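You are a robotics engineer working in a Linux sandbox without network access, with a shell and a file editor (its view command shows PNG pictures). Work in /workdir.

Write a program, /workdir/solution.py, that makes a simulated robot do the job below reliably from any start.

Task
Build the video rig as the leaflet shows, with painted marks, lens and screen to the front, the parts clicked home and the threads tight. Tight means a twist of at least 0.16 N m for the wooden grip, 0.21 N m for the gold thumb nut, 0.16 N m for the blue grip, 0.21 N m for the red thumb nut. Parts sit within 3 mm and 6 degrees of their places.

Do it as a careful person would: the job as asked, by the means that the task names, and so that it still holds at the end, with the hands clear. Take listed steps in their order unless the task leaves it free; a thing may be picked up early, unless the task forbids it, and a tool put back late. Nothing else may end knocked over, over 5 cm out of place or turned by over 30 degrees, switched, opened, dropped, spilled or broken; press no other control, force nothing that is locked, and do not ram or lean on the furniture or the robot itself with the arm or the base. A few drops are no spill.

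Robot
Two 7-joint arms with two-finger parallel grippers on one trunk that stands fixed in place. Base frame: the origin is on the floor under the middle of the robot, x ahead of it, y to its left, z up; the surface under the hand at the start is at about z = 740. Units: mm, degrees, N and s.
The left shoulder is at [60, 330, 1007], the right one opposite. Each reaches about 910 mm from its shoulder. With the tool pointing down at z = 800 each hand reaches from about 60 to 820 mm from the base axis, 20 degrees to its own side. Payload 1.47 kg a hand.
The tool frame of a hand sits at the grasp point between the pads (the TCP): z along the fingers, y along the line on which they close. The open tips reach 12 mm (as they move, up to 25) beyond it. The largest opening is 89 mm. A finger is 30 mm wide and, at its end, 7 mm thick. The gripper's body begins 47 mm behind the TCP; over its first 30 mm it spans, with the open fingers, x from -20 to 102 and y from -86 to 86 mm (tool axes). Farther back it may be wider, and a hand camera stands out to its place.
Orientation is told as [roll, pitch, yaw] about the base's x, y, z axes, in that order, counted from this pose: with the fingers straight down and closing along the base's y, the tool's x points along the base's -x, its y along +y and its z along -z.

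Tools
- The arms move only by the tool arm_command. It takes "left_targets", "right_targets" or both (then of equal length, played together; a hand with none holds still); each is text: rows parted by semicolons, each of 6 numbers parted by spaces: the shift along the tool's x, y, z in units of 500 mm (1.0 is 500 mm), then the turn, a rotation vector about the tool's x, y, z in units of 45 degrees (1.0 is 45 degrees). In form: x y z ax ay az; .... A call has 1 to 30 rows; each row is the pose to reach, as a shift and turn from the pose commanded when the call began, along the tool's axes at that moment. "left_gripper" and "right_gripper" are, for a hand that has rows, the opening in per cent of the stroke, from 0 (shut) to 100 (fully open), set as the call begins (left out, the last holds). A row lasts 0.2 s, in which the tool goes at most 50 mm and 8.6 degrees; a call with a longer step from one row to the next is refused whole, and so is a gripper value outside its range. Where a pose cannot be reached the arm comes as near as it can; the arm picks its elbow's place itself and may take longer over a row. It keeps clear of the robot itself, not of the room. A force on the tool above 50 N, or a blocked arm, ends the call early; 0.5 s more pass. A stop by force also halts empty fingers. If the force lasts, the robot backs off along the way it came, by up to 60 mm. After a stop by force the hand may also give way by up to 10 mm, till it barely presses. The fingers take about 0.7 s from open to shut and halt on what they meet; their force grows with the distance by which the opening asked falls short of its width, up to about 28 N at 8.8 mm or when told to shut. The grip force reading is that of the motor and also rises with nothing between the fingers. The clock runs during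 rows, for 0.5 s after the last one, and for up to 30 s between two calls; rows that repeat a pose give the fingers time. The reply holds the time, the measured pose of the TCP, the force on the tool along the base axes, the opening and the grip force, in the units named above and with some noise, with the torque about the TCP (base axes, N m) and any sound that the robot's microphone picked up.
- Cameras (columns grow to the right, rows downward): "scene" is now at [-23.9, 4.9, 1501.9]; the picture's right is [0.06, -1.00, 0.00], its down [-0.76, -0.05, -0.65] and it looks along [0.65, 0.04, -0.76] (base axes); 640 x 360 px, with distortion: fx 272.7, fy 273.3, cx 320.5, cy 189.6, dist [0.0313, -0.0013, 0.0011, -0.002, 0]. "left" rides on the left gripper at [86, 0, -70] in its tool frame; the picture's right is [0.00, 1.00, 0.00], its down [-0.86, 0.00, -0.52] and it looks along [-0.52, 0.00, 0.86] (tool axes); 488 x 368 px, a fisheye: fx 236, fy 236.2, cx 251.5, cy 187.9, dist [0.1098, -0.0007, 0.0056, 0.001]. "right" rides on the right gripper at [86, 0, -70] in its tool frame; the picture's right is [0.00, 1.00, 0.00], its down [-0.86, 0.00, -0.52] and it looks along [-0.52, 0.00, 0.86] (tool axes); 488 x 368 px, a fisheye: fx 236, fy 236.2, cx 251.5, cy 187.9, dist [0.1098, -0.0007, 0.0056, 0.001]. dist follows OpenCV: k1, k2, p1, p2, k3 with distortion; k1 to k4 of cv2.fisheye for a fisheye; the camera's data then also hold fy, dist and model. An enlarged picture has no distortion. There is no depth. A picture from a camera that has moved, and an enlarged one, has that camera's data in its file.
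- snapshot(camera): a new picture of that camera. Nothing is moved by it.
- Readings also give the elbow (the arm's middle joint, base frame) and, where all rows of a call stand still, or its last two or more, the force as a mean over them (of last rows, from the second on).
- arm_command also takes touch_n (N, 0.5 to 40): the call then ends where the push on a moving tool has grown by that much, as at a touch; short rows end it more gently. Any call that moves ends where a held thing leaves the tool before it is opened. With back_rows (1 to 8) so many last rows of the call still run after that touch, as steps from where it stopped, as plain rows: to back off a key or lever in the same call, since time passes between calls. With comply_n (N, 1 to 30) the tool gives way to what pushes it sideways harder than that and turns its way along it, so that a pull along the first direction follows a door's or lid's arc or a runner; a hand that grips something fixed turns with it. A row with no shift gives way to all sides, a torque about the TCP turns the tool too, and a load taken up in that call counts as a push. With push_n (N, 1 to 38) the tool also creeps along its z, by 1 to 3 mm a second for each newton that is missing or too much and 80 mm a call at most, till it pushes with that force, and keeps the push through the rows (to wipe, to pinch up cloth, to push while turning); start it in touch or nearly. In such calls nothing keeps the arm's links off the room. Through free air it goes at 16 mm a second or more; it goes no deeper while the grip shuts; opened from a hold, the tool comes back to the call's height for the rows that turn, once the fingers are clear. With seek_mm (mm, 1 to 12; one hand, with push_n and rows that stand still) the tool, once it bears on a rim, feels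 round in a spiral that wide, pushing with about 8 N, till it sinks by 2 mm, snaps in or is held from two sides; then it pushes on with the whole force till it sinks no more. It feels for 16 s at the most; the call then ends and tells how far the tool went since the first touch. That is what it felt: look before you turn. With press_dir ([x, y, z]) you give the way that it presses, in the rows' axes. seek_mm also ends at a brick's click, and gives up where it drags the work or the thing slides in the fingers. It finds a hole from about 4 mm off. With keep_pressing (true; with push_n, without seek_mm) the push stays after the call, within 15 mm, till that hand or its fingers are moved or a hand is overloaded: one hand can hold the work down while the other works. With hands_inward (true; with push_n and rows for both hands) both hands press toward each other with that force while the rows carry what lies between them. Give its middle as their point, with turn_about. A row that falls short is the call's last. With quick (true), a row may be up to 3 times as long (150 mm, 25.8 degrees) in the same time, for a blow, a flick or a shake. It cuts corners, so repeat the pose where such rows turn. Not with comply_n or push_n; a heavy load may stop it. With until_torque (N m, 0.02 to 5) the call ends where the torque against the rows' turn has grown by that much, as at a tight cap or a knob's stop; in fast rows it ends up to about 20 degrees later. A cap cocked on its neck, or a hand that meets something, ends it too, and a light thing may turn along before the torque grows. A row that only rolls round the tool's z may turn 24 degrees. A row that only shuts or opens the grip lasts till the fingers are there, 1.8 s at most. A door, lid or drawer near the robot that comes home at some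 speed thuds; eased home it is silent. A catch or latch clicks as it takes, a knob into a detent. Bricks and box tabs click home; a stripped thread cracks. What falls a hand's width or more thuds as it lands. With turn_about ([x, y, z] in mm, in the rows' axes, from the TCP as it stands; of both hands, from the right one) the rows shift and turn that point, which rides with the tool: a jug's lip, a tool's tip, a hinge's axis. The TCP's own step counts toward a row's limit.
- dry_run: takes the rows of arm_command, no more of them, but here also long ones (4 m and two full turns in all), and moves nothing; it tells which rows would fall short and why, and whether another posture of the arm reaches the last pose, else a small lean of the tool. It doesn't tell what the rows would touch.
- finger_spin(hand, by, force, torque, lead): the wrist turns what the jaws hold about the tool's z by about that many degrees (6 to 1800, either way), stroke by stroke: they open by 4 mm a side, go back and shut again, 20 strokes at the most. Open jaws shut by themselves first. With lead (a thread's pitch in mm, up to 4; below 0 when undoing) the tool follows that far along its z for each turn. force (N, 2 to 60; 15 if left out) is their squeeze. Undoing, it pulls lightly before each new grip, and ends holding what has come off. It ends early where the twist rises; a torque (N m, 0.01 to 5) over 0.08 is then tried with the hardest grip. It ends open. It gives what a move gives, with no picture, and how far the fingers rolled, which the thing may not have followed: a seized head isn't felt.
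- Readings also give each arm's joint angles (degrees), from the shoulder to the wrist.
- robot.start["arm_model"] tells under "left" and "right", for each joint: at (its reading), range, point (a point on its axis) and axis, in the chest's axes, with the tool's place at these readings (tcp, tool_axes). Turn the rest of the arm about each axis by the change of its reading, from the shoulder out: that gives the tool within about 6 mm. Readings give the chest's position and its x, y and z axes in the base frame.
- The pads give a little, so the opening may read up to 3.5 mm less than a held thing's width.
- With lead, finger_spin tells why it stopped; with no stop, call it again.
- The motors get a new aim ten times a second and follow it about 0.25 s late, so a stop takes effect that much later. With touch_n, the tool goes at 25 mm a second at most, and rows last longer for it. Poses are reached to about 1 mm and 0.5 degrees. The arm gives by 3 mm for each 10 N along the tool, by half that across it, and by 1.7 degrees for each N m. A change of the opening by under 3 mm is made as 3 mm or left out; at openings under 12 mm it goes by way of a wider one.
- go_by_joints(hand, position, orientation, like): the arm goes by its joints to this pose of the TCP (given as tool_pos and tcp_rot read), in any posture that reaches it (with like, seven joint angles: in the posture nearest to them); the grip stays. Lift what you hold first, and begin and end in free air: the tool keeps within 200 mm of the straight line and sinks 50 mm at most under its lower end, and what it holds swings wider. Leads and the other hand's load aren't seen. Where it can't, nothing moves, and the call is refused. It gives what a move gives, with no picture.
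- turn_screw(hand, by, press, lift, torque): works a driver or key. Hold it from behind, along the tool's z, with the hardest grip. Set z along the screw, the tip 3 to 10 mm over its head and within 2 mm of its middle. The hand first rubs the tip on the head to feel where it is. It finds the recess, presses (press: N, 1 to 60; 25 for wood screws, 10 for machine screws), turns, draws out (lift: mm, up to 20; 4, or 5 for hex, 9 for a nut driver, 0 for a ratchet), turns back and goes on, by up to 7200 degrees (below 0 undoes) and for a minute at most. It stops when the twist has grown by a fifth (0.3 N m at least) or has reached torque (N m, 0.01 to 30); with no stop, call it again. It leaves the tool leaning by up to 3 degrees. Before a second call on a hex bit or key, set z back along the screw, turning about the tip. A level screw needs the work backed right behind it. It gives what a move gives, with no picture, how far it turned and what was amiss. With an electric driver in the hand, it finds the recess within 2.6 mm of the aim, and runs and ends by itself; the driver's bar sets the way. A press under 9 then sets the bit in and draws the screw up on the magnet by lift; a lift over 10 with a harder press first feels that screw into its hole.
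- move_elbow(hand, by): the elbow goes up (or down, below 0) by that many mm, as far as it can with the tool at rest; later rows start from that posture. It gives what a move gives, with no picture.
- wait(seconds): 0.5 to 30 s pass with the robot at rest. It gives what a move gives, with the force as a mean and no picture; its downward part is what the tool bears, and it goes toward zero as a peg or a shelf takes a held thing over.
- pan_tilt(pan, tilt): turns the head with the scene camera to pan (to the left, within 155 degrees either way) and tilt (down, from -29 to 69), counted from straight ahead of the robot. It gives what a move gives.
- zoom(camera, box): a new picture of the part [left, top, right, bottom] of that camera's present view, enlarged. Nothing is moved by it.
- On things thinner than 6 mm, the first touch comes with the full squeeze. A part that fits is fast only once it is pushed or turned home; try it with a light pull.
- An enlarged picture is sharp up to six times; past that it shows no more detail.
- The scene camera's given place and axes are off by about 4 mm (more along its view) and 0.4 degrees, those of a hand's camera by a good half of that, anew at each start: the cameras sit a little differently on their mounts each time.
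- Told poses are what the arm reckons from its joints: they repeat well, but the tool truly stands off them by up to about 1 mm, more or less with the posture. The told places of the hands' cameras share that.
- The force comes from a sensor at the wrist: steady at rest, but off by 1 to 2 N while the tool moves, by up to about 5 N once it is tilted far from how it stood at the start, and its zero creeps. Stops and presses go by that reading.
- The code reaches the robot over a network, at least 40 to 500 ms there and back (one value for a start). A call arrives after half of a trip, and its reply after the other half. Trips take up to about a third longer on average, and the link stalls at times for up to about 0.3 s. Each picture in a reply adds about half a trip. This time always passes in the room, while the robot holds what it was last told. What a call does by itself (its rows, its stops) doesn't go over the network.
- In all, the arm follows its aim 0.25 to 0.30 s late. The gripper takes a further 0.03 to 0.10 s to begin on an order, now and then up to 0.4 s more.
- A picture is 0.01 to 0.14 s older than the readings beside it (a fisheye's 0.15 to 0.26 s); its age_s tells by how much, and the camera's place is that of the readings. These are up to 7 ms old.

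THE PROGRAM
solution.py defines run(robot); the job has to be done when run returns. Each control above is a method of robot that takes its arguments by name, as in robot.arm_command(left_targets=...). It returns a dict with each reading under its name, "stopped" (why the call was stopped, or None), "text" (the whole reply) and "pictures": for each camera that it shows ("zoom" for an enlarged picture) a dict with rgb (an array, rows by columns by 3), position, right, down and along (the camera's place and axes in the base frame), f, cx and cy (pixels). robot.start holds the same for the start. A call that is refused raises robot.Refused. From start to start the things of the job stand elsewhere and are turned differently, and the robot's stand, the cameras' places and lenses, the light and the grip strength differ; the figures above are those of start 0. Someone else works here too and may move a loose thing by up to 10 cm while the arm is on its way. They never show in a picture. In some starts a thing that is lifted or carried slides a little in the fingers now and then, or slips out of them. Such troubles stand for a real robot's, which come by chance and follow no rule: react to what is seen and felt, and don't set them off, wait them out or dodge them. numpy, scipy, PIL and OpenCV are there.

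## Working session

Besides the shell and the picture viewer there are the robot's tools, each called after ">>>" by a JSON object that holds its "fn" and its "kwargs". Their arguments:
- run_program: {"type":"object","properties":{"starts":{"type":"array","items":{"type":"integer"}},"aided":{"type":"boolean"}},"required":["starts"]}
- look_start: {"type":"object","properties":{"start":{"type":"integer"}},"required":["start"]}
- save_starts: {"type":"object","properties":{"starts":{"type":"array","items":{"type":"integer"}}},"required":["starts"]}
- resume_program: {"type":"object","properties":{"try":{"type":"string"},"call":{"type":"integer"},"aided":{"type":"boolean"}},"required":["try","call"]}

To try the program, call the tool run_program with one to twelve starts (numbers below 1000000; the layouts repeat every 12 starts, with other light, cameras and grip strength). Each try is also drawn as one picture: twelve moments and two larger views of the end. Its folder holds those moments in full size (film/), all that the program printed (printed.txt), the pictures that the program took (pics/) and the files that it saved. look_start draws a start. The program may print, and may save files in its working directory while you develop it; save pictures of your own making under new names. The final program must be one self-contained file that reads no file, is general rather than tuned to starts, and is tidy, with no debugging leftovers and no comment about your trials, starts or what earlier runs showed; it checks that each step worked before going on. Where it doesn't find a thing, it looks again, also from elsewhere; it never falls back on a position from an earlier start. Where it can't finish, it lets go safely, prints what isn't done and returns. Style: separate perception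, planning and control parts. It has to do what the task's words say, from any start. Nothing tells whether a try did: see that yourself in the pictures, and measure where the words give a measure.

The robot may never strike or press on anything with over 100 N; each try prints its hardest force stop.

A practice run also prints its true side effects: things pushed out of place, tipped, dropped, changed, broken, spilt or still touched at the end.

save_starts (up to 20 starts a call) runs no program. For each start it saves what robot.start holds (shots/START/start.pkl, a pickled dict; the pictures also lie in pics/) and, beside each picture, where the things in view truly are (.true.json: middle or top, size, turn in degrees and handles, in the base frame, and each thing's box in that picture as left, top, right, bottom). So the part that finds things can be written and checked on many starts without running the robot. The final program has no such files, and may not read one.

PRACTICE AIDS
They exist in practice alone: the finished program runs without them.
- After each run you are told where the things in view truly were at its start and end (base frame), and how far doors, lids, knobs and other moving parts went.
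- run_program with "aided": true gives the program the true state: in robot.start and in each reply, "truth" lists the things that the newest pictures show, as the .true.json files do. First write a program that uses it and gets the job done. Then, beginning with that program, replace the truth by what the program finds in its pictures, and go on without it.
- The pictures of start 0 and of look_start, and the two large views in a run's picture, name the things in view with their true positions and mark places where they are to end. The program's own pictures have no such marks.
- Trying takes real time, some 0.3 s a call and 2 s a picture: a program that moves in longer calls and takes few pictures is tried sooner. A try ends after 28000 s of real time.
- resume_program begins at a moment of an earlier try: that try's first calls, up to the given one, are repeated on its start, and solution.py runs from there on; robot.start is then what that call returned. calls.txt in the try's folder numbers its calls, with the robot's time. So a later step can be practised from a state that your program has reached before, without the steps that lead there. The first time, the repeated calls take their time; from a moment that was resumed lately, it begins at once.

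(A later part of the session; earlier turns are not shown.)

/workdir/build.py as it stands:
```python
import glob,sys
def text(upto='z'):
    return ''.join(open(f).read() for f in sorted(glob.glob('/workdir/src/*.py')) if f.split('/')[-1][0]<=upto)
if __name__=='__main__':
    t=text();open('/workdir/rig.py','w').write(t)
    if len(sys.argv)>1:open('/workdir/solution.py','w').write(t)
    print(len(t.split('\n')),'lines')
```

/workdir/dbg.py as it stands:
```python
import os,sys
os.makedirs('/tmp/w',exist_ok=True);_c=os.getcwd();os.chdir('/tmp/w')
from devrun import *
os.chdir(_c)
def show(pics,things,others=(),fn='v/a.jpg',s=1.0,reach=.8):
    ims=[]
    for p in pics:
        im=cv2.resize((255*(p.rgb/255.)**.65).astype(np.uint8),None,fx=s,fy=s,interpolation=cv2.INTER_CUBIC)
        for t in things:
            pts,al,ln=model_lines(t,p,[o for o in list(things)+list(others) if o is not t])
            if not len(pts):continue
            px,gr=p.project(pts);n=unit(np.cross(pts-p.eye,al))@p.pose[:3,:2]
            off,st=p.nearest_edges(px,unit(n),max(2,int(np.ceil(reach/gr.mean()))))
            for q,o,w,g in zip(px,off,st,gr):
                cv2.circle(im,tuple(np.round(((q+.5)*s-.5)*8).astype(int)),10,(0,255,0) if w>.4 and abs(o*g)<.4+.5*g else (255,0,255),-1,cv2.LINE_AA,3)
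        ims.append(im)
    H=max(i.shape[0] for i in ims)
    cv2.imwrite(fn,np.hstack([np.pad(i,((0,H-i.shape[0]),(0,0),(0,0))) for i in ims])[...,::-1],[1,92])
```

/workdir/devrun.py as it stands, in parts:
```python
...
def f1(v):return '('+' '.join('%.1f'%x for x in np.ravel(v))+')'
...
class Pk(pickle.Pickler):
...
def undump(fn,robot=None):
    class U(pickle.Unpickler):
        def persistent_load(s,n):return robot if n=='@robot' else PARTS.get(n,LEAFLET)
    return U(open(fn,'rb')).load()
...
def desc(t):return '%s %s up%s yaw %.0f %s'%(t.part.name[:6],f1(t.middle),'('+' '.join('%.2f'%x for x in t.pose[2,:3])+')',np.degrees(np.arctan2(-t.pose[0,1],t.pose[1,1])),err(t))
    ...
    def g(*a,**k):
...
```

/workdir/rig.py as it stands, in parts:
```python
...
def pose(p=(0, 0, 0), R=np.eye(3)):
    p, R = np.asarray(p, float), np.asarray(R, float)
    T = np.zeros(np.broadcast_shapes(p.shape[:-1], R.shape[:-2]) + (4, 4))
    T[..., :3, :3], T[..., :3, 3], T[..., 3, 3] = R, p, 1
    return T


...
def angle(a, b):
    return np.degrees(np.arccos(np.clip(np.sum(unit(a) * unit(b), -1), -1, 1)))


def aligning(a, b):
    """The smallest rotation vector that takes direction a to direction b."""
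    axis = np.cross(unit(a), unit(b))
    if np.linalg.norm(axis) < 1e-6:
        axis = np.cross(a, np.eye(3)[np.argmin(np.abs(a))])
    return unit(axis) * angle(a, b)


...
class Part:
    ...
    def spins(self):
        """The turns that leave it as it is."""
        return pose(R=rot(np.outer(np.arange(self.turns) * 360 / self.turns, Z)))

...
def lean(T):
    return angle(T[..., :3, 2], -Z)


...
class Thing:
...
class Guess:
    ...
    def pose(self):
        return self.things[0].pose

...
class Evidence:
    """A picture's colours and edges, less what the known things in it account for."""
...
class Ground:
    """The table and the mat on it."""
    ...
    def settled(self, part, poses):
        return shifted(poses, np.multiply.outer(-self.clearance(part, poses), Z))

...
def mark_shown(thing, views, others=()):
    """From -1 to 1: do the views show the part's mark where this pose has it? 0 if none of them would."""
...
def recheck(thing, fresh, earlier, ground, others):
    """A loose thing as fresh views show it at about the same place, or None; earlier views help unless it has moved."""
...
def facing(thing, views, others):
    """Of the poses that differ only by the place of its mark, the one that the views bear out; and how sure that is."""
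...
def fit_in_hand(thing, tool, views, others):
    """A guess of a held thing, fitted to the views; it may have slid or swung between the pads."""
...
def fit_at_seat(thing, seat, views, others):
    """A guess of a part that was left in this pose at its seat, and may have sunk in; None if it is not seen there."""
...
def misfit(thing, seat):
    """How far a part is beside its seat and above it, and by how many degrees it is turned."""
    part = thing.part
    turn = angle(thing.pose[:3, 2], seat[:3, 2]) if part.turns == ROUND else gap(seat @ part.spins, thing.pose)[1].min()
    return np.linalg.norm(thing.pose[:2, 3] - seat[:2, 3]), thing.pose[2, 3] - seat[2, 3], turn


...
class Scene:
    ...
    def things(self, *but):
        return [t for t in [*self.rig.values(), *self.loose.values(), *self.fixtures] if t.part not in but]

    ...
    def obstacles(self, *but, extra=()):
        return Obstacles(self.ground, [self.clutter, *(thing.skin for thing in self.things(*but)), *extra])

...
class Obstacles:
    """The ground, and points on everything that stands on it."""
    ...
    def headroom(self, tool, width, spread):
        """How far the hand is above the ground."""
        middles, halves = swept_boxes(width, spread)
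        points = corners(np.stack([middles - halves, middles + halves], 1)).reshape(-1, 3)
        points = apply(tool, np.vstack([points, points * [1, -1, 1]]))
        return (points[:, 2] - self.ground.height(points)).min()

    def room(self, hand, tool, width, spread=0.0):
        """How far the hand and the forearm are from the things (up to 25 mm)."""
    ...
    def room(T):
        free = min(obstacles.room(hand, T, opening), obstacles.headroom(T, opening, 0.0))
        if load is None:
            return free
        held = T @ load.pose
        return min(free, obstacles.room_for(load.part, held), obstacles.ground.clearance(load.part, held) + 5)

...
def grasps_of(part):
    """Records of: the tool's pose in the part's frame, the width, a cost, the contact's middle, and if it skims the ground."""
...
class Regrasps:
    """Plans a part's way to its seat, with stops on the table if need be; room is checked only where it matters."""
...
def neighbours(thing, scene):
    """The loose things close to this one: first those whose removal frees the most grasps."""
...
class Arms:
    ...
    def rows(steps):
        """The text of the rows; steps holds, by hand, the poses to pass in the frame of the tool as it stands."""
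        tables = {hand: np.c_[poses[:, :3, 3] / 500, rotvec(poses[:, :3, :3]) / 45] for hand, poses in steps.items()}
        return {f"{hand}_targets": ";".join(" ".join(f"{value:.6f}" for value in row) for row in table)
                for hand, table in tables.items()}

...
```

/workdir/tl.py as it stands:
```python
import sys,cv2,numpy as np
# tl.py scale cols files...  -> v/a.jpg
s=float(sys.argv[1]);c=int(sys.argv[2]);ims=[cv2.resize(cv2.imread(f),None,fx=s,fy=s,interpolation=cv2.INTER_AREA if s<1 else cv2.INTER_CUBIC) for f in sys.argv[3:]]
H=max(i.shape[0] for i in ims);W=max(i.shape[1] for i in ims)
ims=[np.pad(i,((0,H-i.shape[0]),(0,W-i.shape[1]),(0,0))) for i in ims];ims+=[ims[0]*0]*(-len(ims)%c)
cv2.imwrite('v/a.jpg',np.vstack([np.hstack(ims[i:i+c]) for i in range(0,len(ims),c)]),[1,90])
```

```bash
cd /workdir; cat > r1.py <<'E'
from dbg import *
import glob
for fn in sys.argv[1:]:
  for f in sorted(glob.glob('runs/'+fn+'*')):
    o=undump(f);t0=time.time();kind=f.split('_')[-1][:4]
    if kind=='look':
        thing,pics,ground,others=o[:4]
        mk=lambda ps:[Evidence(p,ground,[t for t in others if t.part is not PLATE]) for p in ps]
        v=mk(pics);r=rig.recheck(thing,v,mk(o[4]) if len(o)>5 else [],ground,others)
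        print(f[5:],desc(thing),'->',r and desc(r),r and (f1([mark_shown(Thing(r.part,r.pose@T),v,others) for T in r.part.twins]),facing(r,v,others)[1]),'%.1fs'%(time.time()-t0))
    if kind=='hand':
        thing,tool,pics,others=o[:4];v=[Evidence(p) for p in pics];g=fit_in_hand(thing,tool,v,others)
        print(f[5:],thing.part.name,'sup %.2f'%g.support,f1(gap(g.pose,thing.pose)),f1([mark_shown(Thing(thing.part,g.pose@T),v,others) for T in thing.part.twins]),'%.1fs'%(time.time()-t0))
    if kind=='seat':
        thing,seat,pics,others=o[:4];v=[Evidence(p) for p in pics];g=fit_at_seat(thing,seat,v,others)
        print(f[5:],thing.part.name,g and ('sup %.2f'%g.support,f1(misfit(g.things[0],seat))),'%.1fs'%(time.time()-t0))
E
ls runs/021_start12/k | tr '\n' ' ' | cut -c1-900; python3 r1.py 021_start12/k/0[0-2] 021_start12/k/0544 021_start12/k/1379 021_start12/k/0615 021_start14/k/0202 021_start14/k/1765 021_start14/k/1890 2>&1 | cut -c1-200
```

```text
0063_look.pkl 0072_hand.pkl 0093_look.pkl 0097_look.pkl 0108_hand.pkl 0116_look.pkl 0124_hand.pkl 0127_hand.pkl 0140_seat.pkl 0144_look.pkl 0148_look.pkl 0156_hand.pkl 0159_hand.pkl 0172_seat.pkl 0176_look.pkl 0185_hand.pkl 0188_hand.pkl 0198_seat.pkl 0210_seat.pkl 0214_look.pkl 0218_look.pkl 0227_hand.pkl 0237_look.pkl 0246_hand.pkl 0256_look.pkl 0265_hand.pkl 0268_hand.pkl 0295_seat.pkl 0310_seat.pkl 0325_seat.pkl 0329_look.pkl 0346_seat.pkl 0361_seat.pkl 0376_seat.pkl 0380_look.pkl 0400_seat.pkl 0415_seat.pkl 0430_seat.pkl 0434_look.pkl 0451_seat.pkl 0466_seat.pkl 0481_seat.pkl 0485_look.pkl 0494_hand.pkl 0497_hand.pkl 0500_hand.pkl 0512_seat.pkl 0516_look.pkl 0520_look.pkl 0524_look.pkl 0528_look.pkl 0532_look.pkl 0541_hand.pkl 0544_hand.pkl 0549_hand.pkl 0557_look.pkl 0563_look.pkl 0572_hand.pkl 0575_hand.pkl 0584_seat.pkl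 0588_look.pkl 0597_hand.pkl 0600_hand.pkl 0607_seat.pkl 0611
021_start12/k/0063_look.pkl top ba (526.4 30.2 756.9) up(-0.00 -0.00 1.00) yaw -0  -> top ba (524.9 30.2 759.0) up(0.00 0.00 1.00) yaw -0  ('(0.8 -0.8)', 2) 3.2s
021_start12/k/0072_hand.pkl top bar sup 0.77 (7.9 2.7) (0.8 -0.6) 0.5s
021_start12/k/0093_look.pkl filter (717.0 388.6 774.3) up(1.00 0.00 0.00) yaw 4  -> filter (716.9 389.1 774.3) up(1.00 0.00 0.00) yaw 4  ('(0.0 -0.9)', 1) 1.5s
021_start12/k/0097_look.pkl filter (716.9 389.1 774.3) up(1.00 0.00 0.00) yaw 4  -> filter (716.8 388.7 774.2) up(1.00 0.00 0.00) yaw 4  ('(0.0 -0.9)', 1) 1.0s
021_start12/k/0108_hand.pkl filter holder sup 0.78 (1.0 0.2) (0.0 -0.9) 0.4s
021_start12/k/0116_look.pkl filter (395.4 90.1 779.5) up(-0.00 -0.00 1.00) yaw -90  -> filter (395.3 89.6 778.9) up(0.00 0.00 1.00) yaw -90  ('(0.0 0.0)', 0) 1.1s
021_start12/k/0124_hand.pkl filter holder sup 0.80 (0.7 0.3) (0.7 -0.7) 0.3s
021_start12/k/0127_hand.pkl filter holder sup 0.80 (0.5 0.2) (0.6 -0.6) 0.3s
021_start12/k/0140_seat.pkl filter holder ('sup 0.80', '(0.2 -0.2 0.1)') 0.2s
021_start12/k/0144_look.pkl releas (599.5 199.9 757.7) up(0.00 0.00 1.00) yaw 0  -> releas (600.6 200.1 757.5) up(-0.00 0.00 1.00) yaw -0  ('(0.9 0.0)', 2) 1.3s
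021_start12/k/0148_look.pkl releas (600.6 200.1 757.5) up(-0.00 0.00 1.00) yaw -0  -> releas (599.6 200.3 757.1) up(0.00 -0.00 1.00) yaw -0  ('(0.6 0.0)', 2) 1.0s
021_start12/k/0156_hand.pkl release plate sup 0.93 (0.2 0.3) (0.0 0.0) 0.4s
021_start12/k/0159_hand.pkl release plate sup 0.90 (0.6 0.2) (0.0 0.0) 0.4s
021_start12/k/0172_seat.pkl release plate ('sup 0.93', '(0.2 0.1 0.5)') 0.2s
021_start12/k/0176_look.pkl camera (668.5 255.4 793.0) up(0.01 0.01 1.00) yaw -0  -> camera (669.4 255.0 791.2) up(0.00 0.00 1.00) yaw -0  ('(0.0)', 1) 2.0s
021_start12/k/0185_hand.pkl camera sup 0.63 (1.1 0.2) (0.0) 0.4s
021_start12/k/0188_hand.pkl camera sup 0.64 (0.4 0.4) (0.0) 0.6s
021_start12/k/0198_seat.pkl camera ('sup 0.71', '(0.5 1.2 0.6)') 0.2s
021_start12/k/0210_seat.pkl camera ('sup 0.70', '(0.5 0.5 0.5)') 0.2s
021_start12/k/0214_look.pkl orange (601.0 403.5 756.1) up(-1.00 0.00 0.00) yaw 9  -> orange (600.7 404.0 755.6) up(-1.00 0.00 0.00) yaw 9  ('(0.9 -0.9)', 2) 1.1s
021_start12/k/0218_look.pkl orange (600.7 404.0 755.6) up(-1.00 0.00 0.00) yaw 9  -> orange (600.9 404.0 755.7) up(-1.00 0.00 0.00) yaw 9  ('(0.9 -0.9)', 2) 1.1s
021_start12/k/0227_hand.pkl orange battery sup 0.93 (1.1 2.6) (0.9 0.9) 0.3s
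021_start12/k/0237_look.pkl orange (396.3 0.4 748.1) up(-1.00 0.01 -0.00) yaw -60  -> orange (396.2 0.4 747.4) up(-1.00 -0.00 0.00) yaw -60  ('(0.9 -0.9)', 2) 1.0s
021_start12/k/0246_hand.pkl orange battery sup 1.00 (4.4 0.8) (0.0 0.0) 0.3s
021_start12/k/0256_look.pkl orange (469.9 285.4 762.5) up(0.00 -0.00 1.00) yaw 30  -> orange (468.7 284.4 762.4) up(0.00 0.00 1.00) yaw 31  ('(0.7 -0.7)', 2) 1.0s
021_start12/k/0265_hand.pkl orange battery sup 0.89 (1.1 0.5) (0.0 -0.7) 0.4s
021_start12/k/0268_hand.pkl orange battery sup 0.85 (0.6 0.3) (0.0 -0.7) 0.3s
021_start12/k/0295_seat.pkl orange battery ('sup 0.91', '(0.2 5.3 1.1)') 0.2s
021_start12/k/0544_hand.pkl memory card sup 1.00 (0.5 0.3) (0.0 -0.7) 0.5s
021_start12/k/1379_hand.pkl monitor sup 0.74 (0.8 0.7) (0.7 0.0) 0.6s
021_start12/k/0615_look.pkl lens h (487.3 395.3 786.4) up(-0.20 -0.00 0.98) yaw 156  -> lens h (486.7 393.7 782.9) up(-0.19 -0.98 -0.04) yaw -102  ('(0.0)', 1) 1.5s
021_start14/k/0202_look.pkl releas (357.5 17.1 749.5) up(0.00 -0.00 1.00) yaw -101  -> releas (357.6 17.1 749.0) up(-0.00 0.00 1.00) yaw 79  ('(0.8 0.0)', 2) 1.8s
021_start14/k/1765_look.pkl diffus (778.0 -343.6 779.0) up(0.00 0.00 1.00) yaw -0  -> diffus (778.7 -344.4 780.9) up(-0.02 -0.01 1.00) yaw 0  ('(0.0)', 1) 0.9s
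021_start14/k/1890_seat.pkl microphone ('sup 0.73', '(1.5 4.7 2.2)') 0.1s
```

```bash
cd /workdir; python3 build.py; cp stub.py solution.py; cat solution.py; df -h /workdir | tail -1
```

```text
3068 lines
import sys; sys.path.insert(0,'/workdir')
from devrun import run
/dev/vda        252G  5.3G   76G   7% /
```

>>> {"fn": "run_program", "kwargs": {"starts": [16,17,18,19], "aided": true}}

```text
start 16: the program ran to its end; ended at 2688 s after 1162 calls; force stops 0; side effects: none; picture: runs/022_start16/film.png
truly, at the start (base frame, mm): rig base plate middle [695.0, -20.0, 760.0], turned -90.0 degrees; yellow filter middle [780.0, 330.0, 794.0], turned -90.0 degrees; purple filter middle [780.0, 220.0, 794.0], turned -90.0 degrees; lens hood middle [353.0, 284.0, 760.0], turned -28.0 degrees; top bar middle [525.0, -20.0, 759.0], turned -90.0 degrees; white diffuser middle [780.0, -395.0, 779.0], turned -90.0 degrees; release plate middle [600.0, 150.0, 758.0], turned -90.0 degrees; white camera middle [670.0, 205.0, 791.0], turned -90.0 degrees; orange battery middle [390.0, 215.0, 747.0], turned -133.0 degrees; memory card middle [540.0, 230.0, 764.0], turned -90.0 degrees; bubble level middle [626.0, 333.0, 759.0], turned 46.0 degrees; filter holder middle [719.0, 319.0, 774.0], turned -112.0 degrees; wooden grip middle [692.0, -233.0, 763.0], turned -160.0 degrees; gold thumb nut middle [629.0, -447.0, 752.0], turned -39.0 degrees; blue grip middle [764.0, -206.0, 763.0], turned 75.0 degrees; red thumb nut middle [502.0, -266.0, 755.0], turned -112.0 degrees
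truly, at the end (base frame, mm): rig base plate middle [691.0, -20.0, 760.0], turned -90.0 degrees; yellow filter middle [641.0, -20.0, 815.0], turned -90.0 degrees; purple filter middle [659.0, -20.0, 815.0], turned -90.0 degrees; lens hood middle [605.0, -20.0, 812.0], turned -90.0 degrees; top bar middle [735.0, -19.0, 898.0], turned -90.0 degrees; white diffuser middle [718.0, -20.0, 949.0], turned -90.0 degrees; release plate middle [736.0, -20.0, 771.0], turned -90.0 degrees; white camera middle [716.0, -20.0, 818.0], turned -90.0 degrees; orange battery middle [740.0, 17.0, 833.0], turned -90.0 degrees; memory card middle [740.0, -58.0, 837.0], turned -90.0 degrees; bubble level middle [736.0, -20.0, 867.0], turned 0.0 degrees; filter holder middle [642.0, -20.0, 800.0], turned -90.0 degrees; wooden grip middle [736.0, 77.0, 834.0], turned -159.0 degrees; gold thumb nut middle [736.0, 77.0, 904.0], turned 47.0 degrees; blue grip middle [736.0, -117.0, 834.0], turned -174.0 degrees; red thumb nut middle [550.0, -316.0, 755.0], turned 172.0 degrees
built 19 calls 1162 real 2371 FAILED red thumb nut troubles 16

start 17: the program ran to its end; ended at 2350 s after 1025 calls; force stops 0; side effects: none; picture: runs/022_start17/film.png
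truly, at the start (base frame, mm): rig base plate middle [695.0, 30.0, 760.0], turned -90.0 degrees; yellow filter middle [780.0, 380.0, 794.0], turned -90.0 degrees; purple filter middle [780.0, 270.0, 794.0], turned -90.0 degrees; lens hood middle [505.0, 399.0, 785.0], turned 90.0 degrees; top bar middle [525.0, 30.0, 759.0], turned -90.0 degrees; white diffuser middle [780.0, -345.0, 779.0], turned -90.0 degrees; release plate middle [600.0, 200.0, 758.0], turned -90.0 degrees; white camera middle [670.0, 255.0, 791.0], turned -90.0 degrees; orange battery middle [581.0, 318.0, 755.0], turned -120.0 degrees; memory card middle [540.0, 280.0, 764.0], turned -90.0 degrees; bubble level middle [450.0, 386.0, 751.0], turned -38.0 degrees; filter holder middle [694.0, 374.0, 774.0], turned 48.0 degrees; wooden grip middle [780.0, -140.0, 821.0], turned -90.0 degrees; gold thumb nut middle [644.0, -231.0, 755.0], turned -167.0 degrees; blue grip middle [705.0, -140.0, 821.0], turned -90.0 degrees; red thumb nut middle [507.0, -230.0, 755.0], turned -83.0 degrees
truly, at the end (base frame, mm): rig base plate middle [691.0, 30.0, 760.0], turned -90.0 degrees; yellow filter middle [641.0, 31.0, 815.0], turned -90.0 degrees; purple filter middle [659.0, 31.0, 815.0], turned -90.0 degrees; lens hood middle [605.0, 31.0, 812.0], turned -90.0 degrees; top bar middle [735.0, 30.0, 898.0], turned -90.0 degrees; white diffuser middle [718.0, 29.0, 949.0], turned -90.0 degrees; release plate middle [736.0, 30.0, 771.0], turned -90.0 degrees; white camera middle [716.0, 30.0, 818.0], turned -91.0 degrees; orange battery middle [741.0, 67.0, 833.0], turned 90.0 degrees; memory card middle [740.0, -8.0, 838.0], turned -91.0 degrees; bubble level middle [736.0, 30.0, 867.0], turned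 -91.0 degrees; filter holder middle [642.0, 30.0, 800.0], turned -90.0 degrees; wooden grip middle [737.0, 127.0, 834.0], turned 38.0 degrees; gold thumb nut middle [737.0, 127.0, 904.0], turned -28.0 degrees; blue grip middle [736.0, -67.0, 834.0], turned 26.0 degrees; red thumb nut middle [736.0, -67.0, 904.0], turned 31.0 degrees
built 20 calls 1025 real 2158  troubles 2

start 18: the program ran to its end; ended at 1761 s after 868 calls; force stops 0; side effects: none; picture: runs/022_start18/film.png
truly, at the start (base frame, mm): rig base plate middle [695.0, 30.0, 760.0], turned -90.0 degrees; yellow filter middle [780.0, 380.0, 794.0], turned -90.0 degrees; purple filter middle [780.0, 270.0, 794.0], turned -90.0 degrees; lens hood middle [362.0, 296.0, 760.0], turned -63.0 degrees; top bar middle [435.0, 91.0, 756.0], turned 66.0 degrees; white diffuser middle [780.0, -345.0, 779.0], turned -90.0 degrees; release plate middle [600.0, 200.0, 758.0], turned -90.0 degrees; white camera middle [670.0, 255.0, 791.0], turned -90.0 degrees; orange battery middle [628.0, 422.0, 755.0], turned -63.0 degrees; memory card middle [540.0, 280.0, 764.0], turned -90.0 degrees; bubble level middle [601.0, 327.0, 759.0], turned -106.0 degrees; filter holder middle [698.0, 417.0, 774.0], turned 13.0 degrees; wooden grip middle [780.0, -140.0, 821.0], turned -90.0 degrees; gold thumb nut middle [635.0, -135.0, 755.0], turned -90.0 degrees; blue grip middle [705.0, -140.0, 821.0], turned -90.0 degrees; red thumb nut middle [502.0, -210.0, 755.0], turned 146.0 degrees
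truly, at the end (base frame, mm): rig base plate middle [692.0, 31.0, 760.0], turned -90.0 degrees; yellow filter middle [642.0, 31.0, 815.0], turned -90.0 degrees; purple filter middle [659.0, 31.0, 815.0], turned -90.0 degrees; lens hood middle [606.0, 30.0, 812.0], turned -90.0 degrees; top bar middle [411.0, 59.0, 751.0], turned -90.0 degrees; white diffuser middle [783.0, -345.0, 779.0], turned -90.0 degrees; release plate middle [737.0, 31.0, 771.0], turned -90.0 degrees; white camera middle [717.0, 31.0, 818.0], turned -90.0 degrees; orange battery middle [741.0, 68.0, 833.0], turned -90.0 degrees; memory card middle [741.0, -7.0, 837.0], turned -90.0 degrees; bubble level middle [737.0, 31.0, 867.0], turned 91.0 degrees; filter holder middle [643.0, 31.0, 800.0], turned -90.0 degrees; wooden grip middle [737.0, 128.0, 834.0], turned 62.0 degrees; gold thumb nut middle [590.0, -124.0, 755.0], turned -144.0 degrees; blue grip middle [737.0, -66.0, 834.0], turned 26.0 degrees; red thumb nut middle [505.0, -209.0, 755.0], turned 146.0 degrees
built 11 calls 868 real 1583 FAILED top bar troubles 18

start 19: the program ran to its end; ended at 2366 s after 1065 calls; force stops 0; side effects: none; picture: runs/022_start19/film.png
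truly, at the start (base frame, mm): rig base plate middle [695.0, 30.0, 760.0], turned -90.0 degrees; yellow filter middle [780.0, 380.0, 794.0], turned -90.0 degrees; purple filter middle [780.0, 270.0, 794.0], turned -90.0 degrees; lens hood middle [438.0, 340.0, 760.0], turned 74.0 degrees; top bar middle [490.0, 92.0, 758.0], turned 93.0 degrees; white diffuser middle [780.0, -345.0, 779.0], turned -90.0 degrees; release plate middle [600.0, 200.0, 758.0], turned -90.0 degrees; white camera middle [670.0, 255.0, 791.0], turned -90.0 degrees; orange battery middle [581.0, 315.0, 755.0], turned 66.0 degrees; memory card middle [540.0, 280.0, 764.0], turned -90.0 degrees; bubble level middle [427.0, 281.0, 751.0], turned -28.0 degrees; filter holder middle [683.0, 363.0, 774.0], turned -88.0 degrees; wooden grip middle [797.0, -155.0, 763.0], turned -36.0 degrees; gold thumb nut middle [635.0, -135.0, 755.0], turned -90.0 degrees; blue grip middle [723.0, -148.0, 763.0], turned 126.0 degrees; red thumb nut middle [575.0, -135.0, 755.0], turned -90.0 degrees
truly, at the end (base frame, mm): rig base plate middle [690.0, 31.0, 760.0], turned -90.0 degrees; yellow filter middle [640.0, 30.0, 815.0], turned -90.0 degrees; purple filter middle [658.0, 31.0, 815.0], turned -90.0 degrees; lens hood middle [604.0, 31.0, 812.0], turned -90.0 degrees; top bar middle [735.0, 30.0, 898.0], turned -90.0 degrees; white diffuser middle [718.0, 31.0, 949.0], turned -90.0 degrees; release plate middle [735.0, 31.0, 771.0], turned -90.0 degrees; white camera middle [715.0, 30.0, 818.0], turned -90.0 degrees; orange battery middle [739.0, 68.0, 833.0], turned -90.0 degrees; memory card middle [739.0, -7.0, 837.0], turned -90.0 degrees; bubble level middle [735.0, 31.0, 867.0], turned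 -90.0 degrees; filter holder middle [641.0, 30.0, 800.0], turned -90.0 degrees; wooden grip middle [735.0, 128.0, 834.0], turned -59.0 degrees; gold thumb nut middle [735.0, 128.0, 904.0], turned 9.0 degrees; blue grip middle [735.0, -66.0, 834.0], turned 67.0 degrees; red thumb nut middle [735.0, -66.0, 904.0], turned -10.0 degrees
built 20 calls 1065 real 2123  troubles 1
```

```bash
cd /workdir; for s in 16 18; do echo "#### $s"; grep -E "TROUBLE|FAILED|DRY|REFUSED|HOME|NONE|Error|=====" runs/022_start$s/log.txt | cut -c1-120 | uniq -f1 -c | sed 's/^ *1 //;s/^ *//' | tr '\n' ';' | sed 's/===== //g'; echo; done;  for s in 17 19; do echo "#### $s"; grep -E "TROUBLE|FAILED|DRY|REFUSED|HOME|NONE|Error" runs/022_start$s/log.txt | cut -c1-120; done; cat runs/022_start17/printed.txt | tail -5 | cut -c1-600
```

```text
#### 16
89 filter holder;146 release plate;180 camera;218 orange battery;288 bubble level;318 memory card;363  atseat memory card NONE  [821.0, 853.0];374 purple filter;398 yellow filter;423 lens hood;469 wooden grip;518  atseat wooden grip NONE  [761.0, 907.0];529 blue grip;542 TROUBLE in take : it slipped out of the fingers;616 top bar;644 gold thumb nut;696  atseat gold thumb nut NONE  [896.0, 911.0];707 red thumb nut;718 TROUBLE in go : it slipped out of the fingers;11 745 TROUBLE in plan_transfer : no grasp is free;762 TROUBLE in persist : no grasp is free;762 FAILED red thumb nut no grasp is free;762 mic mount;819 LED light;895 monitor;915 TROUBLE in aim : it is not in the hand as it should be;966 diffuser;989 teal battery;1021 TROUBLE in take : the fingers did not find it as thick as it is;1028  recheck NONE ;1084  atseat teal battery NONE  None;1105 microphone;1162 HOME True (4.2 0.2);
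#### 18
88 filter holder;146 release plate;179 camera;217 orange battery;231   DRY left hand would fall short: row 18, 19, 20, 21, 22, 23 (row 18: joint 1, 6 at its end (1 is at the shoulder); ;231 TROUBLE in go : the arm cannot go that way;270 bubble level;281 TROUBLE in go : it slipped out of the fingers;336 memory card;408 purple filter;434 yellow filter;459 lens hood;462   DRY right hand would fall short: row 27, 28, 29, 30 (row 27: the arm would meet the other arm; short by 20.0 mm an;462 TROUBLE in go : the arm cannot go that way;464   DRY right hand would fall short: row 27, 28, 29, 30 (row 27: the arm would meet the other arm; short by 21.0 mm an;464 TROUBLE in go : the arm cannot go that way;465   DRY right hand would fall short: row 27, 28, 29, 30 (row 27: the arm would meet the other arm; short by 10.0 mm an;465 TROUBLE in go : the arm cannot go that way;467   DRY right hand would fall short: row 27, 28, 29, 30 (row 27: the arm would meet the other arm; short by 9.0 mm and;467 TROUBLE in go : the arm cannot go that way;470   DRY right hand would fall short: row 18, 19, 20, 21, 22 (row 18: the arm would meet the other arm; short by 20.0 m;470 TROUBLE in go : the arm cannot go that way;475   DRY right hand would fall short: row 18, 19, 20, 21, 22 (row 18: the arm would meet the other arm; short by 25.0 m;475 TROUBLE in go : the arm cannot go that way;485 TROUBLE in go : it slipped out of the fingers;541  recheck NONE ;583 TROUBLE in go : it slipped out of the fingers;632 TROUBLE in aim : it is not in the hand as it should be;675 wooden grip;723 blue grip;754 top bar;765 TROUBLE in go : it slipped out of the fingers;796 TROUBLE in plan_transfer : no grasp is free;814 TROUBLE in go : it slipped out of the fingers;3 841 TROUBLE in plan_transfer : no grasp is free;841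 TROUBLE in persist : no grasp is free;841 FAILED top bar no grasp is free;868 HOME True (3.4 0.2);
#### 17
198 TROUBLE in go : it slipped out of the fingers
631 TROUBLE in take : it slipped out of the fingers
1025 HOME True (4.0 0.3)
#### 19
748 TROUBLE in aim : it cannot be lined up in this grasp
1065 HOME True (4.9 0.0)
built 20 calls 1025 real 2158  troubles 2
```

View /workdir/runs/022_start17/film.png

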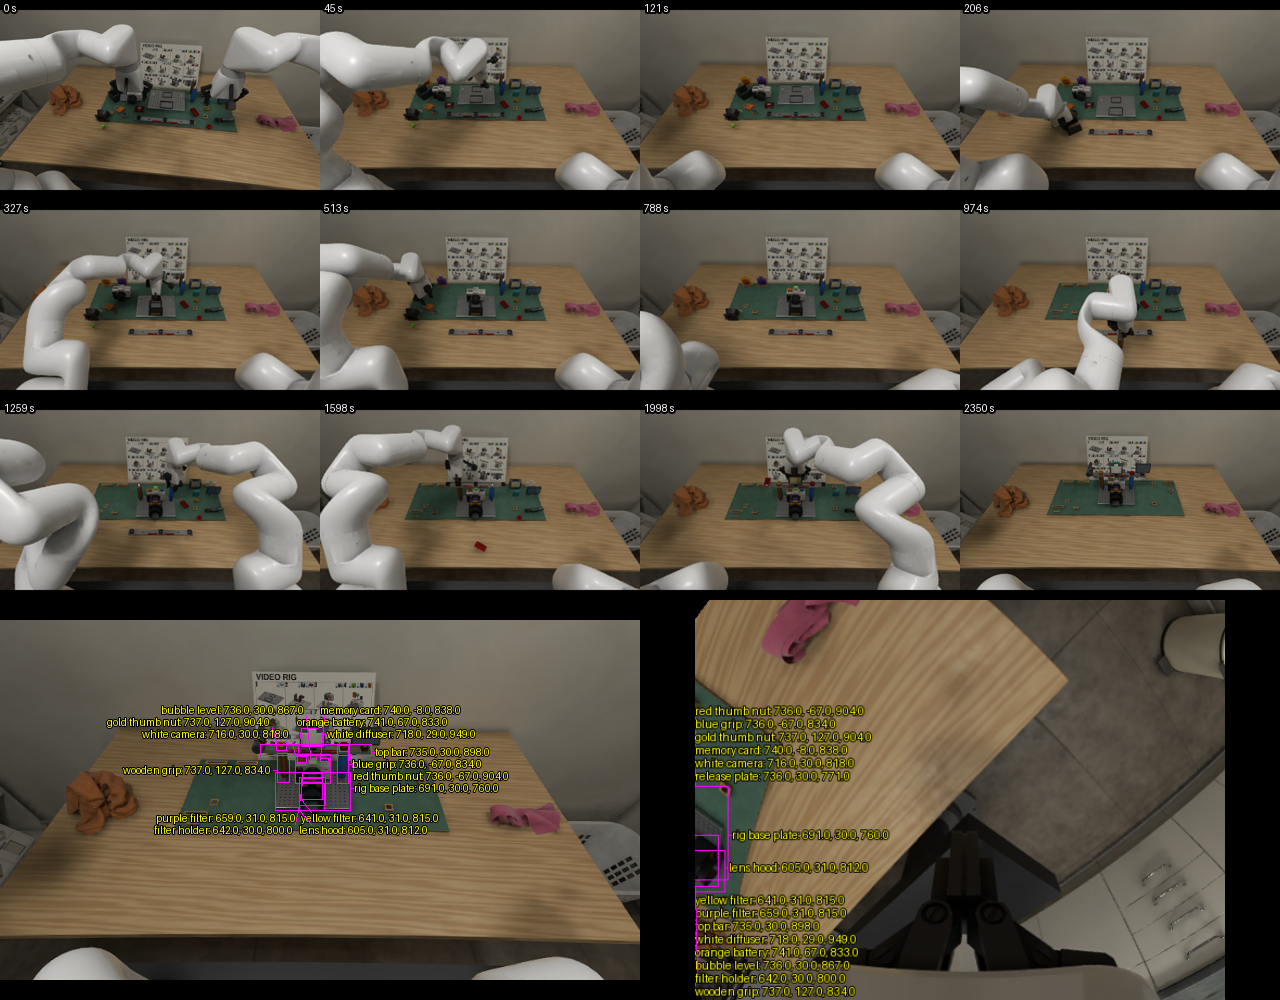

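```bash
cd /workdir; awk '$1>=754 && $1<=842' runs/022_start18/log.txt | grep -vE "^[0-9]+    [lr] " | cut -c1-190 | uniq -f1; echo; awk '$1>=707 && $1<=762' runs/022_start16/log.txt | grep -vE "^[0-9]+    [lr] " | cut -c1-190 | uniq -f1 | head -24; ls runs/022_start18/ov | tail -8;  ls runs/022_start16/ov | grep 07[2-6]
```

```text
754  rig True (595.1 32.2 748.9) -0.3 err(-0.9 0.2 1.4)
754  atseat blue grip sup 0.85 col 0.93 err(-0.1 -0.0 0.2) [761.0, 907.0]
754  pair seat-nominal (-0.1 -0.1 -0.3) (0.0 -0.3 -0.0) held-seat (0.1 0.3 -0.6) (0.0 0.3 -0.0)
754  INSPECT blue grip fast True (0.4 -0.6 0.4)
754 CHECKPOINT 11 t 1519 cpu 322
754 ===== top bar
754 PLAN gold thumb nut right x 29.4 lean 0/0 aside to (320.0 0.0 741.0) cost 6.9 centre (0.0 -0.0 9.6)
758  recheck gold t (635.4 -134.7 756.2) up(-0.00 0.00 1.00) yaw -116 err(0.4 0.3 1.2) moved(0.6) v7/5
765 TROUBLE in go : it slipped out of the fingers
796  recheck gold t (587.2 -124.0 756.0) up(0.00 0.00 -1.00) yaw -47 err(0.2 -0.0 1.0) moved(0.3) v7/4
796 TROUBLE in plan_transfer : no grasp is free
796 PLAN mic mount right y 30.5 lean 1/0 aside to (320.0 0.0 740.9) cost 4.2 centre (-0.0 0.0 23.2)
800  recheck mic mo (521.1 -134.0 762.8) up(-0.00 0.00 1.00) yaw 59  moved(0.4) v4/2
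800  facing (0.0 0.7) 2
800 PLAN mic mount left y 30.5 lean 0/0 aside to (320.0 0.0 740.9) cost 4.3 centre (-0.0 0.0 23.2)
808  recheck mic mo (520.6 -134.4 763.2) up(-0.00 0.00 1.00) yaw -121  moved(0.8) v6/4
808  facing (0.7 -0.7) 2
814 TROUBLE in go : it slipped out of the fingers
841  recheck mic mo (447.0 -107.5 753.0) up(-0.00 0.91 0.42) yaw -92  moved(0.3) v7/4
841  facing (0.6 0.0) 2
841 TROUBLE in plan_transfer : no grasp is free
841 TROUBLE in persist : no grasp is free
841 FAILED top bar no grasp is free
841 CHECKPOINT 20 t 1695 cpu 384

707  rig True (596.3 -23.3 750.1) -0.2 err(0.3 -2.3 2.6)
707  atseat gold thumb nut sup 0.91 col 0.99 err(-0.5 -2.0 1.5) [896.0, 911.0]
707  pair seat-nominal (-0.3 0.6 -0.1) (0.0 0.3 -0.1) held-seat (0.4 -0.6 -0.0) (-0.2 -0.3 0.1)
707  INSPECT gold thumb nut fast True (0.7 -0.0 0.4)
707 CHECKPOINT 13 t 1745 cpu 308
707 ===== red thumb nut
707 PLAN red thumb nut right x 29.4 lean 1/0 final cost 2.1 centre (0.0 -0.0 9.6)
711  recheck red th (502.3 -266.5 756.9) up(0.01 -0.00 1.00) yaw -117 err(0.3 -0.5 1.9) moved(0.7) v5/3
718 TROUBLE in go : it slipped out of the fingers
745  recheck red th (519.0 -318.1 757.4) up(-0.00 0.00 -1.00) yaw 180 err(0.0 -0.1 2.4) moved(0.4) v7/4
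745 TROUBLE in plan_transfer : no grasp is free
745 PLAN microphone right y 20.8 lean 3/0 aside to (365.0 -6.2 742.1) cost 4.7 centre (33.4 0.0 16.4)
749  recheck microp (497.0 -344.9 764.7) up(0.04 -0.06 1.00) yaw 162  moved(0.4) v3/2
758  inhand sup 0.72 seen 657 d (0.1 0.5 -1.5) (0.1 0.3 0.2) doubt (0.3 0.3 0.3 0.6 0.3 0.2) 
762 TROUBLE in plan_transfer : no grasp is free
762 TROUBLE in persist : no grasp is free
762 FAILED red thumb nut no grasp is free
762 CHECKPOINT 14 t 1868 cpu 488
762 ===== mic mount
0740_hand.jpg
0740_pair.jpg
0754_pair.jpg
0758_look.jpg
0796_look.jpg
0800_look.jpg
0808_look.jpg
0841_look.jpg
0072_hand.jpg
0745_look.jpg
0749_look.jpg
0758_hand.jpg
0766_look.jpg
1074_hand.jpg
1074_pair.jpg
```

```bash
cd /workdir; python3 tl.py 0.6 1 runs/022_start18/ov/0841_look.jpg runs/022_start18/ov/0796_look.jpg; cat > d1.py <<'E'
from dbg import *
b,_=undump('runs/022_start18/ck_20.pkl');sc=b.scene
for t in sc.loose.values():print(desc(t))
part=PARTS['mic mount'];t=sc.loose[part]
print([(f1(d),round(a)) for d,a in part.faces])
r=Regrasps(t,sc)
g=r.grasps;print(len(g),np.unique(g.width))
hs=np.argwhere(np.isfinite(r.costs[0]));print(len(hs))
ob=sc.obstacles(part)
for s,h,i in hs[::max(1,len(hs)//12)]:
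    T=t.pose@part.spins[s]@g.pose[i];print(h,g.width[i],'lean %.0f'%lean(T),'head %.1f room %.1f'%(ob.headroom(T,g.width[i],11.),ob.room(HANDS[h],T,g.width[i],11.)))
print([o.part.name for o in neighbours(t,sc)])
E
python3 d1.py
```

```text
red th (501.6 -209.6 756.7) up(-0.05 -0.04 1.00) yaw -116 
LED li (767.8 -209.4 782.9) up(-0.00 -0.00 1.00) yaw 84 
teal b (859.6 -257.3 748.0) up(1.00 0.00 0.00) yaw -87 
diffus (780.0 -343.7 779.7) up(0.00 0.00 1.00) yaw 0 
monito (699.8 -343.9 787.4) up(0.01 -0.00 1.00) yaw -1 
microp (613.7 -365.6 765.6) up(0.04 -0.00 1.00) yaw -100 
top ba (410.6 59.4 752.3) up(0.00 -0.00 1.00) yaw 0 
gold t (587.2 -124.0 756.0) up(0.00 0.00 -1.00) yaw -47 
mic mo (447.0 -107.5 753.0) up(-0.00 0.91 0.42) yaw -92 
[('(0.0 0.0 1.0)', 58), ('(0.0 0.9 -0.4)', 22), ('(0.0 -0.9 -0.4)', 22), ('(-0.6 0.0 -0.8)', 20), ('(0.6 0.0 -0.8)', 20), ('(0.0 0.0 -1.0)', 20), ('(0.0 -1.0 0.0)', 3), ('(0.0 1.0 0.0)', 3)]
2318 [10.1 13.6 30.5 58. ]
489
0 58.0 lean 40 head 0.8 room -4.3
0 58.0 lean 5 head 2.5 room 8.1
0 10.1 lean 25 head 10.4 room 3.1
0 58.0 lean 25 head 20.3 room 12.8
0 58.0 lean 20 head 18.4 room 7.2
0 10.1 lean 29 head 15.4 room -13.0
1 58.0 lean 25 head 2.0 room 4.5
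1 58.0 lean 35 head 14.2 room 5.2
1 10.1 lean 25 head 10.4 room 9.6
1 58.0 lean 55 head 13.3 room -14.2
1 58.0 lean 5 head 11.9 room 13.0
1 10.1 lean 38 head 8.3 room 12.1
1 10.1 lean 38 head 11.6 room -20.0
['top bar']
```

View /workdir/v/a.jpg

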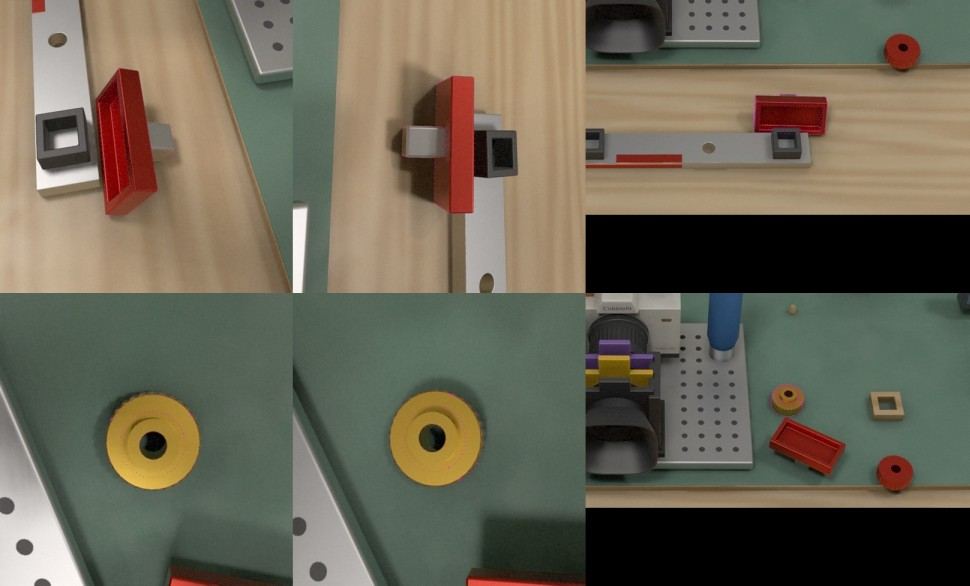

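```bash
cd /workdir; cat > d1.py <<'E'
from dbg import *
part=KIT[12];g=grasps_of(part);print(len(g),part.faces,part.bulk)
gr=Ground(0,np.array([1e4,1e4]),np.eye(2),np.ones(2));ob=Obstacles(gr,[np.zeros((1,3))+999])
for nm,down in(('upside',Z),('rim',Y),('upright',-Z)):
    T=gr.settled(part,pose(R=rot(aligning(down,-Z))));rows={}
    for x in g[g.width>25]:
        t=T@x.pose;a=np.degrees(np.arctan2(t[2,0],-t[2,2]))
        if lean(t)<70:rows.setdefault((round(a),round(angle(x.pose[:3,2],-Z))),[]).append((ob.headroom(t,x.width,11.),x.cost))
    print(nm,'; '.join('%d/%d: %s'%(*k,' '.join('%.1f|%.1f'%v for v in sorted(rows[k])[::-1][:2])) for k in sorted(rows)))
E
python3 d1.py
```

```text
972 [(array([0., 0., 1.]), np.float64(65.97152103172677)), (array([ 0.,  0., -1.]), np.float64(50.398273397867186)), (array([-0.61, -0.79,  0.  ]), np.float64(7.499874198209716))] (array([-0. , -0. ,  8.2]), np.float64(0.0855896475))
upside -60/120: -49.4|2.0 -49.4|2.0; -45/135: -14.3|2.5 -14.3|2.5; -30/150: 2.3|2.5 2.3|2.5; -15/165: 3.4|2.4 3.4|2.4; 0/180: 4.4|2.3 4.4|2.3; 15/165: 3.4|2.4 3.4|2.4; 30/150: 2.3|2.5 2.3|2.5; 45/135: 1.3|2.5 1.3|2.5; 60/120: -1.1|2.0 -1.1|2.0
rim -60/30: -40.8|2.0 -42.8|2.3; -60/150: -40.6|2.5 -42.1|1.8; -45/45: -7.7|2.0 -8.4|2.3; -45/135: -7.0|2.5 -9.2|1.8; -30/60: 8.9|2.1 6.9|1.9; -30/120: 9.6|2.2 7.0|1.7; -15/75: 10.4|1.9 9.3|1.7; -15/105: 10.6|2.0 8.6|1.7; 0/90: 11.7|1.8 11.7|1.8; 15/75: 10.4|1.9 9.3|1.7; 15/105: 10.6|2.0 8.6|1.7; 30/60: 8.9|2.1 6.9|1.9; 30/120: 9.6|2.2 7.0|1.7; 45/45: 7.9|2.0 7.2|2.3; 45/135: 8.5|2.5 6.4|1.8; 60/30: 7.5|2.0 5.5|2.3; 60/150: 7.7|2.5 6.2|1.8
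upright -60/60: -47.1|2.1 -47.1|2.1; -45/45: -12.8|2.3 -12.8|2.3; -30/30: 4.6|2.3 4.6|2.3; -15/15: 6.2|2.3 6.2|2.3; 0/0: 7.5|2.3 7.5|2.3; 15/15: 6.2|2.3 6.2|2.3; 30/30: 4.6|2.3 4.6|2.3; 45/45: 2.8|2.3 2.8|2.3; 60/60: 1.2|2.1 1.2|2.1
```

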